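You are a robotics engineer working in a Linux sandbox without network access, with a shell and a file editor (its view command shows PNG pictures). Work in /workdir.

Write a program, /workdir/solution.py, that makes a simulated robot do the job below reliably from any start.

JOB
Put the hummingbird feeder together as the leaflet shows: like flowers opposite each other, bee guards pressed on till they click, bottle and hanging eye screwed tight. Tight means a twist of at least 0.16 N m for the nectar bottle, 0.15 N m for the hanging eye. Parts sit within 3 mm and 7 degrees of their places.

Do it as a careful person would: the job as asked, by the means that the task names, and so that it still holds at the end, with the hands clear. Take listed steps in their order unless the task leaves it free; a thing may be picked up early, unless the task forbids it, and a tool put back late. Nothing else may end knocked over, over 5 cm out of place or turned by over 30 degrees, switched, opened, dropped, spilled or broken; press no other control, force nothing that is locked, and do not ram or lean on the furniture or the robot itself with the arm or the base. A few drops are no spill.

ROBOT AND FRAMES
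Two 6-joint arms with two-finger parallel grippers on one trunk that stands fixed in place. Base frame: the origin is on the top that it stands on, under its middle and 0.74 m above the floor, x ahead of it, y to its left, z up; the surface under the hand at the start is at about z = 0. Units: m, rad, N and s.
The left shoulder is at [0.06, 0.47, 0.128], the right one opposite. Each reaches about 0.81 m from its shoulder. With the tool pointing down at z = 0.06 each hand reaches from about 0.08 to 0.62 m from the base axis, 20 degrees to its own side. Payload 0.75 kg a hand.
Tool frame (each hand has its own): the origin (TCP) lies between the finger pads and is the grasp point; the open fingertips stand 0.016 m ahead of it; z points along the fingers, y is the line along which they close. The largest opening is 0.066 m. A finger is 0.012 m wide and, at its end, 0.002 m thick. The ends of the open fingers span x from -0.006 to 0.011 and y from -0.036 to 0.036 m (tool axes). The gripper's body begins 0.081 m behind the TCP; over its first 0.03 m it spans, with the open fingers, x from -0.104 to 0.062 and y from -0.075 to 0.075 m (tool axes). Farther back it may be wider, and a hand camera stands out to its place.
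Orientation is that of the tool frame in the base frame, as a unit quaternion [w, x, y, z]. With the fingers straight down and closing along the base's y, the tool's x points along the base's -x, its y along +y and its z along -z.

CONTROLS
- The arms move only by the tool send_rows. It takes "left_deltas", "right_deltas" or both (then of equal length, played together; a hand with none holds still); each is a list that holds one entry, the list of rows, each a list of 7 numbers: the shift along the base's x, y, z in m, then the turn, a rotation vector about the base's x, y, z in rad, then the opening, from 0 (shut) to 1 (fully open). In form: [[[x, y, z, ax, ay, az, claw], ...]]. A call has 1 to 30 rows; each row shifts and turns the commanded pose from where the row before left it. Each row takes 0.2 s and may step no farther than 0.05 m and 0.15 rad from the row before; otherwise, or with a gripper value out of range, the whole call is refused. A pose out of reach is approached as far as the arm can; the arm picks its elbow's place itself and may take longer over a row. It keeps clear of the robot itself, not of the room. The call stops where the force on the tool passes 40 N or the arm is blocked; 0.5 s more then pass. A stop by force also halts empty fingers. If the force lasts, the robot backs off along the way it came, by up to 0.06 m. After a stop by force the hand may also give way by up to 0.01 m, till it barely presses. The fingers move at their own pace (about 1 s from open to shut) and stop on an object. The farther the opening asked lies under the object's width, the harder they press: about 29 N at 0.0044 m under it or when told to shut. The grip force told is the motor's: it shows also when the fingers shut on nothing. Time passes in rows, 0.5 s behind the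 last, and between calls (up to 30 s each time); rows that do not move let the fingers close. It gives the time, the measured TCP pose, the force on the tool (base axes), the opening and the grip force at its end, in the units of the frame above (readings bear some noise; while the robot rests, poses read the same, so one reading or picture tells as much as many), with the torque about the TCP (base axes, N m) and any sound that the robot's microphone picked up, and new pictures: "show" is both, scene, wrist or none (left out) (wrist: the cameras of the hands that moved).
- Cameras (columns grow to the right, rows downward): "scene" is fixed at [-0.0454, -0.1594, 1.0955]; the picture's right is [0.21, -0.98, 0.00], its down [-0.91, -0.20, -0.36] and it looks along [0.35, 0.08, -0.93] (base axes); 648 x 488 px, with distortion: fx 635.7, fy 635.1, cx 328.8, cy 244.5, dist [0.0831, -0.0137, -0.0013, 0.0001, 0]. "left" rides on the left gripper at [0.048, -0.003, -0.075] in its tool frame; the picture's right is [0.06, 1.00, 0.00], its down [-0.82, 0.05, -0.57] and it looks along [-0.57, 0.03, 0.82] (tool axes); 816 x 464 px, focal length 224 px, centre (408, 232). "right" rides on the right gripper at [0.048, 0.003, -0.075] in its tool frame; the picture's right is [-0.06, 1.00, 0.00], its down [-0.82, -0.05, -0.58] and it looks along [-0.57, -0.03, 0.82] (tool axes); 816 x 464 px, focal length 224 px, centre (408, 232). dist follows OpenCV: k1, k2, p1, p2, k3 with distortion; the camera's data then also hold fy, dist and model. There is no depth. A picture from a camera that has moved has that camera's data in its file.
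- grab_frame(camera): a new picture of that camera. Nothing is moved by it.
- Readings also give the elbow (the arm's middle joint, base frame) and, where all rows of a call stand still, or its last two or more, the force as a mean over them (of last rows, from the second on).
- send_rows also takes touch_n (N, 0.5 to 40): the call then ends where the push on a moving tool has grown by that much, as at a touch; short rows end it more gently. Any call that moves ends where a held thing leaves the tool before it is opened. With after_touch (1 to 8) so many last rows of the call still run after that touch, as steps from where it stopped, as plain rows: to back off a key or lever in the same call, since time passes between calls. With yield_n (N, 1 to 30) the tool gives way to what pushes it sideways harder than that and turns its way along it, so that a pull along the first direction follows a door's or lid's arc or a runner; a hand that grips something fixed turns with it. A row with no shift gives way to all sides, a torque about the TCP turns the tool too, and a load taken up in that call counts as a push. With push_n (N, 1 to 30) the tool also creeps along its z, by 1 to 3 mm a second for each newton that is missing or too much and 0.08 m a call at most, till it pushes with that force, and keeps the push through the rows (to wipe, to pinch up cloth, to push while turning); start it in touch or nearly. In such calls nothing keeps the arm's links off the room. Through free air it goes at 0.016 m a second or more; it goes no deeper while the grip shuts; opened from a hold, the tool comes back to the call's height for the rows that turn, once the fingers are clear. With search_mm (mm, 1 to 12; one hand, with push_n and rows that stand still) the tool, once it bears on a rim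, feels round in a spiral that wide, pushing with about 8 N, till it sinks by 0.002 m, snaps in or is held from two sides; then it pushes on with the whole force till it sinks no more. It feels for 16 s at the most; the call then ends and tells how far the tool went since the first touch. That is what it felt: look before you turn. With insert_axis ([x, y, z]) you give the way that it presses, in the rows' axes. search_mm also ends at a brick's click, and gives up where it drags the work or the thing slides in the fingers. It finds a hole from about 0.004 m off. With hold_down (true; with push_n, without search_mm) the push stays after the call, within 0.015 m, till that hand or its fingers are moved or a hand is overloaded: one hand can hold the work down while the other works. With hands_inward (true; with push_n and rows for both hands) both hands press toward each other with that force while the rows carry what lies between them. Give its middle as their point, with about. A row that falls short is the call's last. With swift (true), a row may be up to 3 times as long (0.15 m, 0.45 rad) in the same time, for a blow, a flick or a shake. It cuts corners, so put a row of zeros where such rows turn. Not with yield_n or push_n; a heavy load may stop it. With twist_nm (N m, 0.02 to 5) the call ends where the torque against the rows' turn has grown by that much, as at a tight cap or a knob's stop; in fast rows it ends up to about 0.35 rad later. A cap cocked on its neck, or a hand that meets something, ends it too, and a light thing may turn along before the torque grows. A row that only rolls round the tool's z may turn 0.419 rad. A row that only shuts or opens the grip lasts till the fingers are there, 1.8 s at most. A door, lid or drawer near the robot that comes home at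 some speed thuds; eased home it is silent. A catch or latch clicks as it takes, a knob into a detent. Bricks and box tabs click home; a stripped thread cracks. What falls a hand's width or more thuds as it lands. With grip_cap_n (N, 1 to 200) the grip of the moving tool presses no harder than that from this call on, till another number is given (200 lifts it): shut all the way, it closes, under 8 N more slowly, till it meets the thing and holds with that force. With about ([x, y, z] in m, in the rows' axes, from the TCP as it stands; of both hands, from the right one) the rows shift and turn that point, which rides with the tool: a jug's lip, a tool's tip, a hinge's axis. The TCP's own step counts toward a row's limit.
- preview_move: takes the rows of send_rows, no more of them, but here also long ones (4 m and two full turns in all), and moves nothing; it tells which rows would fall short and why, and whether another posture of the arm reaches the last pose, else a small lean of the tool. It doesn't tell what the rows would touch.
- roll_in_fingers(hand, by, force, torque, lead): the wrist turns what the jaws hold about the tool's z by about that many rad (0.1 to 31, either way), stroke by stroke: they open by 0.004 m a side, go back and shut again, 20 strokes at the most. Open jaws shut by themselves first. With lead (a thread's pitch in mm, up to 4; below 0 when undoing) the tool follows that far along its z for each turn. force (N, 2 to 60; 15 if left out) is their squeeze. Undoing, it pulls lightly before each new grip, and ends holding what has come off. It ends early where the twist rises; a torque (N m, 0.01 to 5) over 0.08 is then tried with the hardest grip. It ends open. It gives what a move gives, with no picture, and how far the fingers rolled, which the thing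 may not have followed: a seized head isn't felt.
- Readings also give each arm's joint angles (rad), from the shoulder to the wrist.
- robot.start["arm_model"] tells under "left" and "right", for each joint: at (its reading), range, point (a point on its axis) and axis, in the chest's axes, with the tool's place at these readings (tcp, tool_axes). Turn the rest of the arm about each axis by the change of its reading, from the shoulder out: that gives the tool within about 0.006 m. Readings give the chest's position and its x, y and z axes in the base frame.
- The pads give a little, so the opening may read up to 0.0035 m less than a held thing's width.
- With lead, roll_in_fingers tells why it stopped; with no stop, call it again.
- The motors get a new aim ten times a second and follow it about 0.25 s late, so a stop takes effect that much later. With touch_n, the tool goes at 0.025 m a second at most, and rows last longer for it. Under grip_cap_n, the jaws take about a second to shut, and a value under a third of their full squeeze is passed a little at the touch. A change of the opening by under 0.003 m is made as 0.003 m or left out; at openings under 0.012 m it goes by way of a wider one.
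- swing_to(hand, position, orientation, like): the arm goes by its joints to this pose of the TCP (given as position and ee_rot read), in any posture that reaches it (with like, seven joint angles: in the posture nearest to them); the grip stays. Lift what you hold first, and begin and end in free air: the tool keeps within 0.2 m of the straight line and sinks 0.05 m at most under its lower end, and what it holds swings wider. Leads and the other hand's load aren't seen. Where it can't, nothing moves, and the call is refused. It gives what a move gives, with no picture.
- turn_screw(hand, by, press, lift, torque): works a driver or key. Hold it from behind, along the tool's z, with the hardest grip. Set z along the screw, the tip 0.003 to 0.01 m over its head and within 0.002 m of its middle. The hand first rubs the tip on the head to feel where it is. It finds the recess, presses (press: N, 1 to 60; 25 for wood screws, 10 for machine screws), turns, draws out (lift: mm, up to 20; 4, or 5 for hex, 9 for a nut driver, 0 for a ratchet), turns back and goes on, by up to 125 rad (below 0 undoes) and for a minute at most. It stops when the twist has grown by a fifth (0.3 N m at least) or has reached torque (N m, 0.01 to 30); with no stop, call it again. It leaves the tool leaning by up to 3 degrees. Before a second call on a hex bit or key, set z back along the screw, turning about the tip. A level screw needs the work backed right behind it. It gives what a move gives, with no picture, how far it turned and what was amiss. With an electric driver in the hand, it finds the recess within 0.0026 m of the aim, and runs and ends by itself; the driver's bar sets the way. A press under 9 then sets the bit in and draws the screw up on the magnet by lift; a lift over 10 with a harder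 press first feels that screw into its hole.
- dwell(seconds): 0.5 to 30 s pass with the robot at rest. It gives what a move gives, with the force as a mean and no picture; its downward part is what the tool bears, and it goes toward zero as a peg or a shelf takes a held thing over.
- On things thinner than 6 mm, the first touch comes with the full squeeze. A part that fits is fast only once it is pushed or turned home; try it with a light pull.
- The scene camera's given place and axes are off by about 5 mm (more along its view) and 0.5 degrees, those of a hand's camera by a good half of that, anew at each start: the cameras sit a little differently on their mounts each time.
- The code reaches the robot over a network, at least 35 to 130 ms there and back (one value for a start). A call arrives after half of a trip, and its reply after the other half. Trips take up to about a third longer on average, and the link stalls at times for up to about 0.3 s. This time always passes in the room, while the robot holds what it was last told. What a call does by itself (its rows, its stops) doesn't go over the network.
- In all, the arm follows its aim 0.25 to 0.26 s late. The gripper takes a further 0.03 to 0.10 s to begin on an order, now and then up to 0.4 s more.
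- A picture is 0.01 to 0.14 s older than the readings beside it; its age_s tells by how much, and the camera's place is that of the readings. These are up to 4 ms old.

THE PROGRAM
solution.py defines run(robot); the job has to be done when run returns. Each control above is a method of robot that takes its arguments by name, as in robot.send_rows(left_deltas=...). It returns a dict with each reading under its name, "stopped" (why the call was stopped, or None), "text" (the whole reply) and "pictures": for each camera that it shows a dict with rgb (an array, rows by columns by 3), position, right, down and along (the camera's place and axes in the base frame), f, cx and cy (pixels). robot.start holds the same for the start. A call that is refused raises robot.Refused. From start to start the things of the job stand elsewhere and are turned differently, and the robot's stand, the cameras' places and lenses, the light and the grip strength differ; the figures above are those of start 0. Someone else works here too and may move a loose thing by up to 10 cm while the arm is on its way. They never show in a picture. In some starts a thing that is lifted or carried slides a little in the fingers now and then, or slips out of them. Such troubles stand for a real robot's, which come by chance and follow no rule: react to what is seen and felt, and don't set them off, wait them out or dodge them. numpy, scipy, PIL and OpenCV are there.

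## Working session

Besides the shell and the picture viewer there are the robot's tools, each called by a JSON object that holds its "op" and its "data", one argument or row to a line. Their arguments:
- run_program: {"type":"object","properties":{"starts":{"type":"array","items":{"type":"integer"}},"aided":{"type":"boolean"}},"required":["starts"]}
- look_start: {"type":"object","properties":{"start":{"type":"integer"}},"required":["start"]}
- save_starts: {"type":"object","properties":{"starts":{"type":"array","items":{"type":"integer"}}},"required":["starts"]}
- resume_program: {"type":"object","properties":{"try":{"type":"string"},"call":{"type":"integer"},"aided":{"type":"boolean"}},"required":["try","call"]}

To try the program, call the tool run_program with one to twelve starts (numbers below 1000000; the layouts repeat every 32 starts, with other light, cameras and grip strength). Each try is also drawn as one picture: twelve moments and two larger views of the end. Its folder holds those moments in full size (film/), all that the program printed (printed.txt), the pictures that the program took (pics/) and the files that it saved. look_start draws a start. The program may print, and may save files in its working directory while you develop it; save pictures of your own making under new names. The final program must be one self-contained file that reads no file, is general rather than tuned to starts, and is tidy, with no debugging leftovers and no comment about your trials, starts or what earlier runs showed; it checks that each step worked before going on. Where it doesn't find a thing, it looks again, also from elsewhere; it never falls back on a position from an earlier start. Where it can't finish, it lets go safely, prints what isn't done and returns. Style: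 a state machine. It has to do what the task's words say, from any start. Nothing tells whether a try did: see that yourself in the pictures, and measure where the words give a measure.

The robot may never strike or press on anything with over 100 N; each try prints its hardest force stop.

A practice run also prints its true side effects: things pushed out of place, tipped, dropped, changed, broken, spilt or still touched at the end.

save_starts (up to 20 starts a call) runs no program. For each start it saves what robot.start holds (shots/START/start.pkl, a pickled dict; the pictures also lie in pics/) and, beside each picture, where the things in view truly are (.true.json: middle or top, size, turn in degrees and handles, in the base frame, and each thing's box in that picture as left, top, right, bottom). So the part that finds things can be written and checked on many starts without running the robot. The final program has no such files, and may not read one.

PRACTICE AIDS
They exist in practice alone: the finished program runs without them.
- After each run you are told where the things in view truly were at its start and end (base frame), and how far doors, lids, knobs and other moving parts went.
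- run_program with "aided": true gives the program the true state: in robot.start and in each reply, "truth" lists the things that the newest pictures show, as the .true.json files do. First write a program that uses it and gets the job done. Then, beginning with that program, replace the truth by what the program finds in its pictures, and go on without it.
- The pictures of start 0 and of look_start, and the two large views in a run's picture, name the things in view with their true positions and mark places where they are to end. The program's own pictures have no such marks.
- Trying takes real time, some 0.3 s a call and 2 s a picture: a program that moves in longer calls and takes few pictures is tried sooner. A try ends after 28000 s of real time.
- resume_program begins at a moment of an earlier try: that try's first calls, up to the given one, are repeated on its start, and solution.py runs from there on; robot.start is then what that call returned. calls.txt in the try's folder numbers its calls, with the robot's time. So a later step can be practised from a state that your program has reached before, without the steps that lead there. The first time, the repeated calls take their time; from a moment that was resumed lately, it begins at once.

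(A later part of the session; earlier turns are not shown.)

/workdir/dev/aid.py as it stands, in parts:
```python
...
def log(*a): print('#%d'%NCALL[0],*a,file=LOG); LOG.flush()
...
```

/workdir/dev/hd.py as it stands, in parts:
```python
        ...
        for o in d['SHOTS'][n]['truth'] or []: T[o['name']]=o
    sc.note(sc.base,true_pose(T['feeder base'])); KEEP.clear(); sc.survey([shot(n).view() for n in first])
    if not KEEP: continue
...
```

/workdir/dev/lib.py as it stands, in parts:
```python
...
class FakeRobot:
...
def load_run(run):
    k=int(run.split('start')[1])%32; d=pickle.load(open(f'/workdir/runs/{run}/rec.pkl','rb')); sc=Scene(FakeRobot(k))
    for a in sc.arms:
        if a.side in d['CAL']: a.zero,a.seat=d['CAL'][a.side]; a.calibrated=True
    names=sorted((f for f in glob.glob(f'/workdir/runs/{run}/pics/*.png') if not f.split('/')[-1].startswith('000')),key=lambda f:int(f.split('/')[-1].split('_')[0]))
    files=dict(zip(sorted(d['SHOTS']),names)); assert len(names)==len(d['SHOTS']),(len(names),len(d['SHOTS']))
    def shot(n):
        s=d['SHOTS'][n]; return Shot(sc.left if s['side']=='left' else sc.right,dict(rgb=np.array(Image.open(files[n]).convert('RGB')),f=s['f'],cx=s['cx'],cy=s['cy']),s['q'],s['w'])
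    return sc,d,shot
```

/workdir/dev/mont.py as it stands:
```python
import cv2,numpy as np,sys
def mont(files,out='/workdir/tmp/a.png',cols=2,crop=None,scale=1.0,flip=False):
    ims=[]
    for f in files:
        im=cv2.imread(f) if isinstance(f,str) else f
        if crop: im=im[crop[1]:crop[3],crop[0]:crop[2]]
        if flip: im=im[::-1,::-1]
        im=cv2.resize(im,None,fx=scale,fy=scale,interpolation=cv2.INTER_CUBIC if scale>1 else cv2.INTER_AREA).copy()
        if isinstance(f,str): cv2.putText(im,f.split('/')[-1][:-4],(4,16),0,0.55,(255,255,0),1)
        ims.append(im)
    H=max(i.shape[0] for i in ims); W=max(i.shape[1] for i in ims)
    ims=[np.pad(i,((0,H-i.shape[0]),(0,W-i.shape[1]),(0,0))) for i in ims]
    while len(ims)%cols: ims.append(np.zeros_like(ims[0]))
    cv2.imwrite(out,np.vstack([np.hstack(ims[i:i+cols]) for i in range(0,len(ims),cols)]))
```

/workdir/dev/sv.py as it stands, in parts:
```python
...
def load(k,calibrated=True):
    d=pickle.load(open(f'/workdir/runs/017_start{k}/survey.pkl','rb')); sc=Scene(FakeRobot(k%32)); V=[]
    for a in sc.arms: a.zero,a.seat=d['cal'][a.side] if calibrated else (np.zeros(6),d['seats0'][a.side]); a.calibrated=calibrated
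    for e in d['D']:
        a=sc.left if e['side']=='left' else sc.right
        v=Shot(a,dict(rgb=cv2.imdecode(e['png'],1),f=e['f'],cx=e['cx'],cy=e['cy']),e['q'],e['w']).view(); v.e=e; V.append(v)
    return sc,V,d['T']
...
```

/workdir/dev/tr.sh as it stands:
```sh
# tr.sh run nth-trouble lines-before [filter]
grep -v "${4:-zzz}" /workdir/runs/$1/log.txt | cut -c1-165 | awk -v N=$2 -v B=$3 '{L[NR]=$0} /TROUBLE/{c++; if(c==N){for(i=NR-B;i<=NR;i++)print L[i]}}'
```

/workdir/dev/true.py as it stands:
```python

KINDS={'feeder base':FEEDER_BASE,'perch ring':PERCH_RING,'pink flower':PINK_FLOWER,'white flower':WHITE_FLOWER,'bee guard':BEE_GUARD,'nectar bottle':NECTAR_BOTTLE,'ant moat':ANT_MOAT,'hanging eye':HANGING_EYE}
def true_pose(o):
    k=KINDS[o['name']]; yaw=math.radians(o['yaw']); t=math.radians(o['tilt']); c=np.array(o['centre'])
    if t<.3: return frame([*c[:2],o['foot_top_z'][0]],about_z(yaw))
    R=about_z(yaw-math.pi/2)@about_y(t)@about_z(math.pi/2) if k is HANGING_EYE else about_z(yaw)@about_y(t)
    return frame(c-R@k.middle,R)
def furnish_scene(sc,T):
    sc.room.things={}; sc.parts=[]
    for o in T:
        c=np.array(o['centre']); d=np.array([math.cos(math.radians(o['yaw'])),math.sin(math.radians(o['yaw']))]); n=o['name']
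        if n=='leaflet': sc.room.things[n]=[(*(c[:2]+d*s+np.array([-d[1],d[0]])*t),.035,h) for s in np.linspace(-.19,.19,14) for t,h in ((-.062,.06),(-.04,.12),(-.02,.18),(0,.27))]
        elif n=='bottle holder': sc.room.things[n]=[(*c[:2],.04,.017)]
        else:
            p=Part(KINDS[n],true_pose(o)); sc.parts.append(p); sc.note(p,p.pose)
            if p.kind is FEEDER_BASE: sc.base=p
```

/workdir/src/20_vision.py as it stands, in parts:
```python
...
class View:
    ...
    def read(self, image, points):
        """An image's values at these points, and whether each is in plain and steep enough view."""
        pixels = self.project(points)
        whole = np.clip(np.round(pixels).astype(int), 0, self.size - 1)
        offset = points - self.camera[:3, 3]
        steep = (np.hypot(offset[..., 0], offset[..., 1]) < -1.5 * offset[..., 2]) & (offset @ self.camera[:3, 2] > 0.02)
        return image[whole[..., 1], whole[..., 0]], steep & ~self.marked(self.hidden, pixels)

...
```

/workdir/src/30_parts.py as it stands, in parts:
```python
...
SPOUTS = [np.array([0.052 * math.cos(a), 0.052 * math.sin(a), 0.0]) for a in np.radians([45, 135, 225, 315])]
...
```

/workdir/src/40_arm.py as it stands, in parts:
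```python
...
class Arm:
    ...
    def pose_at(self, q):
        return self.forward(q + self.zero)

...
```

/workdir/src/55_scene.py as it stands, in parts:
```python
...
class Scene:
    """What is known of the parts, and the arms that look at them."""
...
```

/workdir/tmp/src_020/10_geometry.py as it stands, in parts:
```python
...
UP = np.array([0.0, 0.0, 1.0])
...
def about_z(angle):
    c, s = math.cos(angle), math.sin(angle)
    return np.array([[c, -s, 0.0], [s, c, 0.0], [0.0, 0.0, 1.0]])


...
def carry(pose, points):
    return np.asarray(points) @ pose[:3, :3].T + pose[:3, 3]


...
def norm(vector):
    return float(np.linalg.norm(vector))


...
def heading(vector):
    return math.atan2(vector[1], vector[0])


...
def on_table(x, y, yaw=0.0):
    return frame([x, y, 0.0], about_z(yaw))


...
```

```bash
cd /workdir/dev; export OMP_NUM_THREADS=1; cat > fl.py <<'E'
# estimated vs true flower-spout offset at the last look before each descent
from lib import *
rows=[]
for r in sorted(glob.glob('/workdir/runs/02[2-5]_*')):
    run=r.split('/')[-1]; d=pickle.load(open(r+'/rec.pkl','rb')); L=open(r+'/log.txt').read().split('\n'); sc=Scene(FakeRobot(0))
    for a in sc.arms:
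        if a.side in d['CAL']: a.zero,a.seat=d['CAL'][a.side]
    take=None
    for i,l in enumerate(L):
        if ' TAKE ' in l: take=l
        if take and 'flower' in take and ' 55. ]' in take and 'slipped ' in l and 'TROUBLE' not in l:
            dn=[x for x in L[:i] if '   down' in x][-1]; n=max(k for k in d['SHOTS'] if k<int(dn.split()[0][1:])); s=d['SHOTS'][n]
            F=[f for f in d['FITS'] if f[0]==n]; fl=[f for f in F if f[1] in('pink','white')]; b=[f for f in F if f[1]=='red']
            if not fl or not b or not s['truth']: continue
            fl=fl[0]; b=b[-1]; H=sc.right.pose_at(s['q'])
            tb=[o for o in s['truth'] if o['name']=='feeder base'][0]; tf=max([o for o in s['truth'] if 'flower' in o['name']],key=lambda o:o['centre'][2])
            TB=on_table(*tb['centre'][:2],math.radians(tb['yaw'])); ts=min((carry(TB,p+UP*.055) for p in SPOUTS),key=lambda p:norm(p-tf['centre']))
            es=min((carry(b[3],p+UP*.055) for p in SPOUTS),key=lambda p:norm(p-fl[3][:3,3]))
            true=np.array(tf['centre'])-UP*.006-ts; est=fl[3][:3,3]-es; Y=about_z(heading(H[:3,0]))
            e=(true-est)@Y*1000; ok='  in ' in L[i+1]
            rows.append((fl[1],ok,*e,fl[4],b[4])); 
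            if not ok or norm(e[:2])>1.4: print(run,n,fl[1],'ok' if ok else 'MISS','err',e.round(1),'agree %.2f %.2f'%(fl[4],b[4]),'tilt',tf['tilt'],dn[dn.index('['):])
print(tf)
for c in('pink','white'):
    E=np.array([r[2:] for r in rows if r[0]==c]); print(c,len(E),'miss',sum(not r[1] for r in rows if r[0]==c),E.mean(0).round(2),E.std(0).round(2))
E
python3 fl.py
```

```text
022_start32 127 white ok err [0.  1.9 1.5] agree 0.91 1.00 tilt 1 [ -0.7   0.2 -13.8] short -2.1 5.8
022_start32 244 pink ok err [-0.8 -1.9  1.2] agree 0.94 0.99 tilt 0 [ -0.3   0.3 -11.6] short 0.2 5.6
022_start49 153 white ok err [-1.7 -0.7  1.4] agree 0.90 0.92 tilt 0 [ -0.2  -0.4 -10.8] short 0.3 5.5
022_start49 217 pink ok err [-1.5  0.5  0.1] agree 0.78 0.77 tilt 1 [ -0.9   0.3 -12.6] short -0.7 5.6
022_start60 135 white ok err [ 2.4 -0.1  3.3] agree 0.64 1.00 tilt 1 [  0.8  -1.1 -15.5] short -4.3 0.2
022_start60 180 white ok err [-0.2  1.7  1.4] agree 0.89 0.87 tilt 0 [ -1.1   0.2 -15.2] short -4.0 5.5
022_start67 147 white ok err [-0.1  1.8  0.7] agree 0.77 0.81 tilt 0 [ -0.4   0.  -12. ] short -0.2 4.9
022_start67 169 white ok err [-1.4 -0.7  1.3] agree 0.83 0.86 tilt 0 [ -0.3   0.2 -11.2] short -0.0 7.0
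022_start74 165 pink ok err [-1.6 -0.1  1.2] agree 0.86 1.00 tilt 1 [ -1.    0.4 -13.2] short -2.1 5.8
023_start42 293 pink ok err [-1.7  0.6  0.4] agree 0.94 0.87 tilt 1 [  0.5   0.2 -11. ] short -0.4 6.8
024_start11 106 white ok err [ 1.4 -0.6  2.3] agree 0.73 0.99 tilt 0 [-0.2 -0.6 -8.9] short 0.7 4.7
024_start11 136 pink ok err [-1.6  0.   0.2] agree 0.92 0.99 tilt 0 [ 0.2 -0.9 -9.1] short 0.6 4.6
024_start11 164 white ok err [-0.8 -1.7  0.7] agree 0.93 1.00 tilt 0 [ -0.1  -0.5 -10.1] short 0.8 6.0
024_start11 202 pink ok err [-1.9 -1.4  0.6] agree 0.88 1.00 tilt 1 [ -0.4  -0.8 -10.1] short 0.1 5.7
024_start12 177 white ok err [-1.4  0.4  1.3] agree 0.89 0.99 tilt 0 [  0.2   0.6 -10.9] short -0.4 5.0
024_start14 206 white ok err [-0.  -2.6  1.9] agree 0.69 0.60 tilt 1 [-0.3 -0.4 -7.1] short 0.1 6.2
024_start2 203 pink ok err [-0.7  1.5  1.1] agree 0.91 0.77 tilt 1 [ -0.8   0.3 -10.7] short -0.2 5.1
024_start2 227 white MISS err [ 1.  -1.3  3.8] agree 0.66 0.97 tilt 0 [  0.4  -0.  -11.3] short 0.6 9.2
024_start2 292 white MISS err [-0.3 -1.2  1.2] agree 0.93 0.98 tilt 0 [  2.   -1.  -11.4] short 0.8 7.3
024_start2 355 white ok err [ 0.7 -1.4  3.8] agree 0.64 0.99 tilt 1 [  0.9  -0.3 -14. ] short -2.6 5.1
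024_start4 228 white MISS err [-0.2 -1.   1.9] agree 0.86 0.99 tilt 1 [-0.1  0.5 -7. ] short 3.4 6.9
024_start5 154 pink ok err [-1.9 -1.1 -0. ] agree 0.92 0.97 tilt 1 [ 0.3  1.1 -9.2] short 0.7 4.2
024_start5 201 white ok err [-2.2  1.1  0.8] agree 0.88 1.00 tilt 1 [ -0.    0.4 -10.4] short 0.5 5.1
024_start6 170 white ok err [-1.7 -1.5  1.6] agree 0.75 1.00 tilt 1 [  0.7  -0.1 -11.6] short -0.1 4.6
025_start1 194 pink ok err [-0.7  1.3  1.4] agree 0.89 0.98 tilt 0 [ -0.3  -0.3 -11. ] short -0.2 5.3
025_start1 238 pink ok err [-1.4  0.9  1.4] agree 0.91 0.93 tilt 0 [ -0.6  -0.7 -11.2] short 0.4 6.1
025_start1 261 white ok err [1.5 0.4 4.1] agree 0.60 0.96 tilt 1 [ 0.5  1.9 -9.1] short 2.0 14.3
025_start15 120 white ok err [-0.5 -1.7  1.5] agree 0.86 0.99 tilt 0 [ -0.    0.4 -11.5] short -0.3 6.3
025_start16 192 pink ok err [-0.5  1.5  0.7] agree 0.93 0.97 tilt 0 [ -0.   -0.5 -11.9] short -0.2 5.9
025_start16 213 white ok err [-0.3 -1.4  1.6] agree 0.88 1.00 tilt 0 [ -0.3   0.5 -10.3] short 0.4 4.2
025_start18 148 pink ok err [ 0.  -1.8  2.6] agree 0.79 1.00 tilt 1 [ -0.3   1.2 -11.6] short -0.8 5.2
025_start18 218 white ok err [-1.6  0.5  1.4] agree 0.92 1.00 tilt 1 [  0.2   0.3 -10.7] short 0.7 5.9
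025_start2 232 white ok err [1.8 0.7 2.6] agree 0.70 0.99 tilt 0 [ -0.4  -0.4 -12.2] short -1.2 3.9
025_start20 159 pink ok err [-0.9 -1.6  1.3] agree 0.94 1.00 tilt 1 [ -0.8   0.3 -11.8] short -0.5 6.2
025_start20 210 white MISS err [ 0.1 -1.7  0.9] agree 0.89 0.92 tilt 1 [ 2.2  0.3 -6.1] short 4.1 20.2
025_start20 225 white ok err [ 0.3 -1.5 -0. ] agree 0.83 0.93 tilt 9 [ -0.4   0.  -11.4] short 0.3 5.5
025_start21 237 white ok err [ 0.4 -1.4  1.3] agree 0.93 0.99 tilt 0 [-0.5 -0.2 -9.6] short 0.4 4.8
025_start23 156 pink ok err [-0.6  1.3  1.5] agree 0.90 0.96 tilt 1 [  0.8   0.2 -10.1] short 0.5 5.5
025_start23 270 white MISS err [ 1.1 -0.7  2.5] agree 0.69 1.00 tilt 1 [ 0.1  0.9 -5.9] short 3.7 19.5
025_start23 326 pink MISS err [-0.6 -5.3 -5.3] agree 0.85 0.49 tilt 2 [ 1.   1.8 -3. ] short 9.3 20.7
025_start24 116 pink ok err [-1.1  1.1  0.7] agree 0.95 0.98 tilt 0 [ 0.1 -0.5 -9.5] short 0.3 5.8
025_start24 157 white MISS err [ 0.9 -3.2  4. ] agree 0.66 0.95 tilt 0 [ 0.6  2.  -7.5] short 3.3 13.4
025_start24 167 white ok err [ 0.1 -2.4  3.4] agree 0.66 0.95 tilt 1 [ 0.6  2.1 -8.4] short 2.2 19.5
025_start24 274 pink ok err [-1.2  0.9  1. ] agree 0.91 0.91 tilt 1 [ -0.3   0.6 -12.2] short 0.6 6.5
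025_start9 136 white MISS err [ 0.7 -2.   0. ] agree 0.69 0.70 tilt 1 [ 0.1  1.  -5.5] short 5.5 19.7
025_start9 148 white MISS err [ 0.9 -1.6 -0.9] agree 0.68 0.70 tilt 1 [ 0.7  1.8 -3.4] short 7.7 19.6
025_start9 156 white MISS err [ 0.6 -2.  -1.3] agree 0.75 0.68 tilt 2 [ 0.8  2.2 -3.5] short 7.5 18.9
025_start9 164 white MISS err [ 0.7 -1.9 -0.6] agree 0.74 0.68 tilt 2 [ 1.   1.7 -5.8] short 5.4 19.5
025_start9 173 white MISS err [ 0.6 -2.6 -1.9] agree 0.79 0.66 tilt 3 [ 0.8  2.3 -2.4] short 8.7 19.9
025_start9 181 white ok err [ 1.4 -0.1  2.3] agree 0.76 1.00 tilt 3 [  0.2  -0.  -12. ] short -0.6 5.2
025_start9 203 pink ok err [-1.4 -0.5  1.4] agree 0.93 0.99 tilt 1 [  0.5  -0.8 -12.4] short -2.9 1.0
{'name': 'white flower', 'centre': [0.178, -0.012, 0.068], 'size': [0.035, 0.036, 0.012], 'yaw': -173.0, 'tilt': 1, 'foot_top_z': [0.062, 0.075]}
pink 55 miss 1 [-0.55 -0.13  0.91  0.88  0.94] [0.71 1.12 1.01 0.07 0.09]
white 66 miss 11 [-0.01 -0.48  1.53  0.81  0.94] [0.92 1.09 1.11 0.11 0.1 ]
```

```bash
cd /workdir && wc -l src/*.py && cat src/55_scene.py src/60_handling.py
```

```text
    97 src/10_geometry.py
   217 src/20_vision.py
    69 src/30_parts.py
   100 src/32_kinds.py
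    49 src/35_room.py
   310 src/40_arm.py
   213 src/45_finding.py
    97 src/50_calibration.py
   203 src/55_scene.py
   287 src/60_handling.py
   300 src/70_mounting.py
    95 src/80_machine.py
  2037 total


# -------------------------------------------------------------------- scene

LOOKOUTS = [(0.25, -0.41, -70), (0.43, -0.36, 0), (0.27, -0.27, 0), (0.39, -0.13, 0), (0.22, -0.07, 70), (0.16, -0.22, 170)]
FIXTURE_SOLIDS = [lathe([(radius, z) for z in np.linspace(0, min(top, 0.3), 8)], (x, y), 16) for x, y, radius, top in FIXTURES]
ANYHOW = [0.02, 0.02, 0.02, 0.05, 0.05, 0.05]
SWINGS = np.radians([12, -12, 24, -24, 36, -36, 50, -50])
NEARLY = [0.004, 0.004, 0.003, 0.005, 0.005, 0.04]


class Scene:
    """What is known of the parts, and the arms that look at them."""

    def __init__(self, robot):
        self.link, self.room, self.chance = Link(robot), Room(), np.random.default_rng(0)
        self.left, self.right = self.arms = [Arm(self.link, self.room, side) for side in ("left", "right")]
        self.base, self.parts, self.tours = Part(FEEDER_BASE, np.eye(4)), [], 0

    def loose(self, *kinds):
        return [part for part in self.parts if part.kind in kinds and part.seat is None]

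    def mounted(self, *kinds):
        return [part for part in self.base.riders if part.kind in kinds]

    def note(self, part, pose):
        part.pose = pose
        self.room.things[part] = part.kind.cylinders(pose)
        for rider in part.riders:
            self.note(rider, pose @ rider.seat)

    def mount(self, part, seat):
        if part.seat is None:
            self.base.riders.append(part)
        part.seat = seat
        self.note(part, self.base.pose @ seat)

    def lift(self, part):
        for lifted in part.whole:
            self.room.things.pop(lifted, None)

    def use(self, arm):
        """Sends the other arm home."""
        other = self.left if arm is self.right else self.right
        if norm((other.pose - other.home)[:3, 3]) > 0.08:
            other.travel(other.home)

    def tour(self):
        """Pictures of the whole table, each time from somewhat different places."""
        shots = []
        for arm in self.arms:
            self.use(arm)
            arm.opening = FULL_OPENING
            for lookout in LOOKOUTS:
                x, y, yaw = lookout + self.chance.uniform(-1, 1, 3) * [0.025, 0.025, 30] * (self.tours > 0)
                poses = (frame([x, y * arm.sense, z], hand_axes(math.radians(yaw) * arm.sense)) for z in (0.22, 0.25, 0.28))
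                pose = next((p for p in poses if arm.ease(p) > 0.02 and self.room.gap(arm.outline(p)) > 0.03), None)
                if pose is not None:
                    arm.travel(pose)
                    shots.append(arm.shoot())
        self.tours += 1
        return shots

    def overlook(self, place):
        """A picture from right above a place, in a list; it is empty if no camera gets there."""
        options = [(arm, frame([*place, z], hand_axes(yaw, pitch)) @ frame(-arm.seat[:3, 3]))
                   for pitch in (0.0, 0.3, 0.6) for z in (0.26, 0.32) for arm in self.arms[::-1] for yaw in every(12)]
        for arm, pose in options:
            if arm.ease(pose) > 0.1 and self.room.gap(arm.outline(pose)) > 0.03:
                self.use(arm)
                arm.travel(pose)
                return [arm.shoot()]
        return []

    def overlook_all(self):
        """Pictures from above the things that may hide others."""
        places = [tall.place for tall in [self.base] + self.loose(NECTAR_BOTTLE, ANT_MOAT)] + [self.room.things["holder"][0][:2]]
        return [shot for place in places for shot in self.overlook(place)]

    def missing(self, *kinds):
        return sum(kind.count for kind in kinds) - len(self.loose(*kinds) + self.mounted(*kinds))

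    def fit_base(self, view, guess, doubt=NEARLY, reaches=(10, 6, 4, 3, 2)):
        """Fits the base where the parts on it leave it in view."""
        def solids(*kinds):
            return [carry(part.seat, part.kind.skin) for part in self.mounted(*kinds)]

        view = view.without(solids(PINK_FLOWER, WHITE_FLOWER), guess, 4, STEMS)
        view = view.without(solids(BEE_GUARD, NECTAR_BOTTLE, ANT_MOAT, HANGING_EYE), guess, 4)
        return fit(view, RINGED_BASE if self.mounted(PERCH_RING) else BASE, guess, doubt, reaches)

    def find_base(self, view, doubt):
        """The best fit of the base anywhere in a picture, however it is turned."""
        best = Fit(self.base.pose)
        for guess in [self.base.pose] + BASE_PATTERN.proposals(view, 2):
            rough = fit(view, ROUND_BASE, frame(guess[:3, 3], self.base.pose[:3, :3]), doubt, (25, 16, 10, 6, 4))
            if rough.points:
                guess = spun_to_spouts(view, rough.pose, self.mounted(*ON_SPOUTS))
                best = max(best, self.fit_base(view, guess, doubt, (6, 4, 3, 2)), key=lambda found: found.merit)
        return best

    def place_base(self, views, doubt):
        best = max((self.find_base(view, doubt) for view in views), key=lambda found: found.agreement * found.merit)
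        if not best.good(0.45, 60):
            raise Trouble("the base is not to be seen")
        self.note(self.base, levelled(best.pose))

    def calibrate(self, arm):
        """Calibrates an arm on the base; gives the pose from which it saw it best."""
        self.use(arm)
        calibration, posts = Calibration(arm), []
        for count, agreement in ((8, 0.72), (4, 0.68), (4, 0.6)):
            for pose in calibration.stations(self.base.pose, self.chance, count):
                arm.travel(pose)
                view = arm.look()
                found = self.find_base(view, ANYHOW)
                if found.good(agreement, 100):
                    calibration.add(view, found)
                    self.note(self.base, calibration.solve().base)
                    posts.append((found.merit, pose))
            if len(posts) >= 7:
                calibration.measure_fingers()
                solution = calibration.solve()
                if solution.agreeing >= 7:
                    arm.calibrated = True
                    self.note(self.base, solution.base)
                    return max(posts, key=lambda post: post[0])[1]
        arm.zero, arm.seat = np.zeros(6), calibration.seat
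        raise Trouble(f"the {arm.side} arm's pictures of the base do not agree")

    def calibrate_both(self):
        """Calibrates the arms, then makes them agree on the base once it has stood still for both."""
        x, y = self.base.place
        self.room.things["unseen"] = [(x, y, 0.5, 0.06)] + [(*spot[:2], 0.06, 0.15) for spot in circle(0.25, 0.0, (x, y), 14)]
        posts, places = {}, {}
        for arm in self.arms:
            posts[arm], places[arm] = self.calibrate(arm), self.base.pose
        for arm in self.arms * 2:
            self.use(arm)
            arm.travel(posts[arm])
            self.place_base([arm.look()], ON_TABLE)
            if norm((self.base.pose - places[arm])[:2, 3]) < 0.004:
                break
            places[arm] = self.base.pose
        self.note(self.base, reconcile(places))
        del self.room.things["unseen"]

    def survey(self, views):
        """Finds the leaflet, the base, the loose parts and the bottle holder."""
        if "holder" not in self.room.things:
            self.room.put_leaflet(find_leaflet(views))
        views = [view.without([LEAFLET], self.room.panel, 4).without(FIXTURE_SOLIDS, np.eye(4)) for view in views]
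        self.place_base(views, ON_TABLE)
        for part in self.loose(*LOOSE_KINDS):
            self.lift(part)
        self.parts = []
        for part in self.base.whole:
            views = [view.without([part.kind.skin], part.pose) for view in views]
        holder = self.room.things.pop("holder", None)
        for kind in LOOSE_KINDS:
            doubtful = [part for part in self.mounted(kind) if not part.fast]
            count = kind.count - len(self.mounted(kind)) + len(doubtful)
            for part in find_parts(views, kind, count, self.room) if count else ():
                self.parts.append(part)
                self.note(part, part.pose)
                views = [view.without(kind.lying_shape.solids, part.pose) for view in views]
            if len(self.loose(kind) + self.mounted(kind)) > kind.count:
                self.base.riders.remove(doubtful[-1])
                self.lift(doubtful[-1])
        self.put_holder(holder[0][:2] if holder else None, views)

    def put_holder(self, place, views):
        """The holder is under a bottle that stands at first; while no bottle is seen, one is allowed for in it."""
        standing = [bottle for bottle in self.loose(NECTAR_BOTTLE) if bottle.upright]
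        if place is None:
            place = standing[0].place if standing else find_holder(views)
        self.room.things["holder"] = [(*place, 0.04, 0.15 if self.missing(NECTAR_BOTTLE) else 0.017)]
        for bottle in standing:
            self.note(bottle, frame([*bottle.place, HOLDER_FLOOR * (norm(bottle.place - place) < 0.02)]))

    def sight(self, arm, part):
        """Looks at a part on the table and notes where it is."""
        view = arm.look()
        found = self.fit_base(view, part.pose, ON_TABLE, WIDE) if part is self.base else fit_close(view, part.kind, part.pose)
        if not found.good(0.35):
            raise Trouble(f"the {part.kind.name} is not where it was")
        self.note(part, levelled(found.pose) if part is self.base else found.pose)

    def in_hand(self, arm, part, held, view):
        """A part's pose in the hand, as the picture shows it; a small part may have swung about the pads."""
        def fitted(swing):
            guess = arm.pose @ frame(part.grip.pad, about_y(swing)) @ frame(-part.grip.pad) @ held
            if shape is GUARD and part.upright:
                return fit_holes(view, SIEVE, guess, 0.0025)
            return fit(view, shape, guess, doubt, (8, 4, 3, 2), arm.pose[:3, :3])

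        doubt = [0.002, 0.001, 0.002, 0.04 if part.kind is PERCH_RING else 0.01, 0.04, 0.03]
        shape = BOTTLE if part.shape is CAP else part.shape
        found = self.fit_base(view, arm.pose @ held) if part is self.base else fitted(0.0)
        if part is not self.base and not found.good(0.6):
            other = max(map(fitted, SWINGS), key=lambda option: option.agreement)
            found = other if other.good(max(found.agreement + 0.2, 0.6)) else found
        return inverse(arm.pose) @ found.pose if found.good(0.35) else held


# ----------------------------------------------------------------- handling

SMALL_LEANS = np.radians([0, 12, -12, 24, -24, 36, -36, 48, -48])
RIGHTING_LEANS, OVERTURNING_LEANS, LYING_LEANS = (np.radians([sign * lean for lean in range(*span) for sign in (1, -1)])
                                                  for span in ((45, 96, 5), (95, 146, 5), (50, 171, 10)))
MOST_COMFORT = 2.0
RING_REACH, WORK_REACH, FOOTPRINT = 0.62, 0.47, PERCH_RING.radius + 0.002
WORK_AREA = np.array([[x, y] for x in np.arange(0.08, 0.52, 0.015) for y in np.arange(-0.42, 0.3, 0.015)])


def backed(hand, distance):
    return hand @ frame(-UP * distance)


class Move:
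    """A way to take a part with one arm and to bring it to a goal; held is the part's pose in the hand."""

    def __init__(self, score, arm, part, grasp, goal):
        self.score, self.arm, self.part, self.grasp, self.goal = score, arm, part, grasp, goal
        self.grip, self.held = part.grip, None

    @property
    def overlap(self):
        """How far the hand must back off to have its fingertips clear of the part."""
        skin = carry(inverse(self.grasp), np.vstack([self.part.kind.skin, self.part.hull]))
        return TIP[2] - skin[np.hypot(skin[:, 0], skin[:, 1]) < 0.035, 2].min() + 0.012

    @property
    def gripped(self):
        return -0.0045 < self.arm.width - self.grip.width < 0.003

    def hand_for(self, spot):
        """The hand, turned as planned, that has the held part's foot at this spot."""
        return frame(spot, (self.goal @ self.grasp)[:3, :3]) @ frame(-self.held[:3, 3])


class Handling:
    """Plans and makes the moves of single parts."""

    def __init__(self, scene):
        self.scene, self.room, self.carrying = scene, scene.room, None
        self.latest, self.failed = [], []

    def comfort(self, arm, hand, opening, without):
        """How well a pose of the hand suits the arm's joints and the room; one that led to trouble suits less."""
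        ease = arm.ease(hand)
        if ease >= 0.03:
            ease = min(ease, arm.ease(shifted(hand, UP * 0.03)), arm.ease(backed(hand, 0.04)))
        if ease < 0.03:
            return NEVER
        body = np.vstack([arm.body(hand), arm.body(backed(hand, 0.04))])
        pads = carry(hand, np.vstack(mirrored(FINGER, opening)))
        gap = min(self.room.gap(np.vstack([body, pads]), [*without, "table"]), body[:, 2].min(), 10 * pads[:, 2].min())
        failures = sum(other is arm and norm((pose - hand)[:3, 3]) < 0.03 and np.trace(pose[:3, :3].T @ hand[:3, :3]) > 2.75
                       for other, pose in self.failed)
        return NEVER if gap < 0.003 else min(ease / 0.5, 1.0) + min(gap / 0.012, 1.0) - 0.5 * failures

    def pick(self, arm, part, pose, lean):
        """The score of the best grasp with this lean of a part at this pose, and that grasp."""
        options = [(NEVER, None)]
        for grasp in part.grip.grasps(pose, lean):
            hand = pose @ grasp
            low = carry(hand, np.vstack(mirrored(FINGER, part.grip.opening)))[:, 2].min()
            hand = shifted(hand, UP * max(0.0, 0.0015 - low))
            options.append((self.comfort(arm, hand, part.grip.opening, part.whole), inverse(pose) @ hand))
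        return max(options, key=lambda option: option[0])

    def plan(self, part, arms, leans, goals, without=()):
        """The best move to one of goals(grasp), pairs of a bonus and a pose; None if there is none."""
        best = Move(NEVER, None, part, None, None)
        for arm in arms:
            for lean in leans:
                taking, grasp = self.pick(arm, part, part.pose, lean)
                for bonus, goal in sorted(goals(grasp), key=lambda option: -option[0]) if taking > NEVER else ():
                    score = taking + bonus - 2 * part.upright * abs(lean)
                    if score + MOST_COMFORT < best.score:
                        break
                    score += self.comfort(arm, goal @ grasp, part.grip.width + 0.008, [*part.whole, *without])
                    if score > best.score:
                        best = Move(score, arm, part, grasp, goal)
        return best if best.arm else None

    def handy_spots(self, part, count):
        """The best free places for a part, with their bonus: near the base, where the right hand works well."""
        right, base = self.scene.right, self.scene.base
        room = self.room.margin(WORK_AREA, [part]) - part.kind.radius - 0.012
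        ranked = sorted(((25 * min(free, 0.05) - 12 * max(abs(right.distance(place) - 0.35) - 0.09, 0.0)
                          - 2 * norm(place - base.place) - norm(place - part.place), place)
                         for place, free in zip(WORK_AREA, room) if free > 0.008), key=lambda spot: -spot[0])
        spots = []
        for bonus, place in ranked:
            if len(spots) < count and all(norm(place - other) > 0.045 for _, other in spots):
                spots.append((bonus, place))
        return spots

    def righting(self, part):
        """The best move that stands a lying part up, or else turns one that is on its head as far as halfway."""
        def goals(grasp):
            back = unit(np.cross(UP, grasp[:3, 2]))
            return [(bonus - 3 * tilt - 80 * drop, shifted(part.kind.resting(place, about_z(yaw) @ turn(back * tilt)), UP * drop))
                    for tilt, drop in ends for bonus, place in spots for yaw in every(18)]

        spots = self.handy_spots(part, 8)
        if part.pose[2, 2] < -0.5:
            leans, ends = OVERTURNING_LEANS, [(part.kind.halfway, drop) for drop in (0.0, 0.006, 0.015)]
        else:
            leans, ends = RIGHTING_LEANS, [(tilt, 0.0) for tilt in np.arange(0, part.kind.slack + 0.001, 0.07)]
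        return self.plan(part, self.scene.arms, leans, goals)

    def shifting(self, part):
        """The best move to a handier place; a lying part is to lie so that the right hand can stand it up."""
        goals = []
        for bonus, place in self.handy_spots(part, 50 if part.upright else 20):
            for yaw in every(12):
                goal = part.kind.resting(place, about_z(yaw) @ part.pose[:3, :3])
                if not part.upright:
                    chance = max(self.pick(self.scene.right, part, goal, lean)[0] for lean in np.radians([55, -55]))
                    goals.append((bonus + max(chance, -3.0), goal))
                elif norm(place - part.place) > 0.03:
                    goals.append((bonus, goal))
        return self.plan(part, self.scene.arms, SMALL_LEANS if part.upright else LYING_LEANS, lambda grasp: goals)

    def apart(self, part, place):
        """How far a part is from a place on the table."""
        return min(norm(place - disc[:2]) - disc[2] for piece in part.whole for disc in self.room.things[piece])

    def in_the_way(self, parts, place, spare):
        return [part for part in parts if self.apart(part, place) < FOOTPRINT + spare]

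    def relocation(self, arm, reach, movable=()):
        """The best move of the base towards an arm's reach; movable parts may be in the way at the goal."""
        def cost(place):
            far = arm.distance(place) - reach + 0.01
            crowd = len(self.in_the_way(movable, place, 0.012)) + 0.3 * len(self.in_the_way(movable, place, 0.03))
            crowd += any(part.kind is NECTAR_BOTTLE for part in self.in_the_way(movable, place, 0.04))
            return crowd + 5 * norm(place - base.place) + 6 * abs(far + 0.04) + (far > -0.01) * (4 + 40 * far)

        base = self.scene.base
        farthest = max(reach, arm.distance(base.place) - 0.03)
        spots = [(-cost(place), place) for place, free in zip(WORK_AREA, self.room.margin(WORK_AREA, [*base.whole, *movable]))
                 if free > FOOTPRINT + 0.01 and norm(place) > 0.18 and 0.3 < arm.distance(place) < farthest]
        goals = [(bonus - 0.2 * abs(wrap(spin)), on_table(*place, heading(base.pose[:3, 0]) + spin))
                 for bonus, place in spots for spin in every(12)]
        return self.plan(base, self.scene.arms, SMALL_LEANS, lambda grasp: goals, movable)

    def clearing(self, parts, place, radius):
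        """A move that takes one of the parts out of a circle on the table."""
        def removal(part):
            if part is self.scene.base:
                return self.relocation(self.scene.right, WORK_REACH)
            return part.kind.slack and not part.upright and self.righting(part) or self.shifting(part)

        self.room.things["reserved"] = [(*place, radius, -1.0)]
        move = next(filter(None, map(removal, parts)), None)
        del self.room.things["reserved"]
        return move

    def prepare(self, part):
        """Stands a part up or brings it to a handier place, or else moves a neighbour that keeps the hands from it."""
        others = sorted(self.scene.loose(*LOOSE_KINDS), key=lambda other: self.apart(other, part.place)) + [self.scene.base]
        near = [other for other in others if other is not part and self.apart(other, part.place) < 0.08]
        move = (None if part.upright else self.righting(part)) or self.shifting(part) or self.clearing(near, part.place, 0.08)
        if move is None:
            raise Trouble(f"neither hand can take the {part.kind.name}")
        self.set_down(move)

    def stage(self, arm, reach):
        """One move towards having the base within an arm's reach, with room for the ring; False if that is so."""
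        base = self.scene.base
        movable = [part for part in self.scene.loose(*LOOSE_KINDS) if part.kind is not PERCH_RING]
        while True:
            free = base.riders or self.room.margin(base.place[None], base.whole + movable)[0] > FOOTPRINT
            if free and arm.distance(base.place) < reach:
                move, place, blocking = None, base.place, [] if base.riders else self.in_the_way(movable, base.place, 0.0)
                if not blocking:
                    return False
            else:
                move = self.relocation(arm, reach, movable)
                if move is None:
                    raise Trouble("there is no place for the base")
                place, blocking = move.goal[:2, 3], self.in_the_way(movable, move.goal[:2, 3], 0.012)
            move = self.clearing(blocking, place, FOOTPRINT) if blocking else move
            if move:
                self.set_down(move)
                return True
            movable = [part for part in movable if part not in blocking]

    def seize(self, move):
        """Looks at the part till it stays put, and grips it."""
        arm, part, grip = move.arm, move.part, move.grip
        self.latest = [(arm, pose @ move.grasp) for pose in (part.pose, move.goal)]
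        self.scene.use(arm)
        arm.opening, planned, axis = grip.opening, part.place, part.pose[:3, 2]
        for look in range(5):
            hover = backed(part.pose @ move.grasp, move.overlap + (0.0 if look else 0.04))
            arm.travel(hover if arm.ease(hover) > 0 else backed(part.pose @ move.grasp, move.overlap))
            before = part.place
            self.scene.sight(arm, part)
            if norm(part.place - planned) > 0.025 or angle_between(part.pose[:3, 2], axis) > 0.4:
                raise Surprise
            if look and norm(part.place - before) < 0.002:
                break
        hand = part.pose @ move.grasp
        back = -hand[:3, 2] * 0.008
        arm.settle(backed(hand, move.overlap - 0.008), 0.0015, 3, back)
        arm.glide(hand, 0.004)
        if norm(arm.pose[:3, 3] - hand[:3, 3]) > 0.003:
            arm.settle(hand, 0.002, 2, back)
        arm.grip(0.0, grip.force)
        held = inverse(arm.pose) @ part.pose
        move.held = shifted(held, [0.0, -carry(held @ move.grasp, grip.pad)[1], 0.0])
        self.check_grip(move)

    def take(self, move):
        self.seize(move)
        self.carrying, move.arm.load = move, carry(move.held, move.part.hull)
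        self.scene.lift(move.part)
        move.arm.glide(shifted(move.arm.pose, UP * 0.025), 0.01)
        self.look_in_hand(move)

    def check_grip(self, move):
        if not move.gripped:
            raise Trouble(f"the fingers do not hold the {move.part.kind.name} rightly")

    def look_in_hand(self, move, tolerance=0.0):
        """Notes how the part sits in the fingers, if that has changed; gives the view without the part."""
        self.check_grip(move)
        view = move.arm.look()
        held = self.scene.in_hand(move.arm, move.part, move.held, view)
        if norm((held - move.held)[:3, 3]) > tolerance:
            move.held = held
        return view.without(move.part.kind.lying_shape.solids, move.arm.pose @ held)

    def slipped(self, move):
        """Whether the held part has swung or slid in the fingers since the last look."""
        before = move.held
        self.look_in_hand(move, 0.0015)
        slide = carry(move.held @ inverse(before), move.grip.pad) - move.grip.pad
        return angle_between(before[:3, 2], move.held[:3, 2]) > 0.15 or norm(slide * [1.5, 0, 1]) > 0.003

    def let_go(self, move, pose, aside=None):
        """Opens a little, brushes aside if asked to, and backs off along the fingers."""
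        arm = move.arm
        arm.grip(arm.width + 0.009)
        self.carrying, arm.load = None, arm.load[:0]
        self.scene.note(move.part, pose)
        if aside is not None:
            arm.glide(shifted(arm.pose, aside), 0.002)
        arm.glide(backed(arm.pose, move.overlap), 0.01)

    def set_down(self, move):
        self.take(move)
        self.lower(move)
        self.scene.sight(move.arm, move.part)

    def lower(self, move):
        """Sets the held part on the table at the move's goal."""
        arm = move.arm
        arm.travel(shifted(move.goal @ inverse(move.held), UP * 0.02))
        self.look_in_hand(move)
        hand = move.goal @ inverse(move.held)
        arm.descend(hand, 0.004)
        pose = arm.pose @ move.held
        self.let_go(move, levelled(pose) if pose[2, 2] > 0.9 else pose)

    def free_hands(self):
        """Puts what is still held back where it was taken, opens both hands and takes them home."""
        move, self.failed, self.latest = self.carrying, self.failed + self.latest, []
        if move and move.gripped:
            try:
                move.arm.anchor()
                move.arm.glide(shifted(move.arm.pose, UP * 0.02), 0.01)
                move.goal = move.part.pose
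                self.lower(move)
            except Trouble as trouble:
                print(f"While putting the {move.part.kind.name} back: {trouble}")
        self.carrying = None
        for arm in self.scene.arms:
            arm.anchor()
            arm.grip(arm.width + 0.012)
            arm.load = arm.load[:0]
            away = backed(arm.pose, 0.05)
            if self.room.gap(arm.outline(arm.pose)) < 0.03 and arm.ease(away) > 0:
                arm.glide(away, 0.01)
            arm.travel(arm.home)
```

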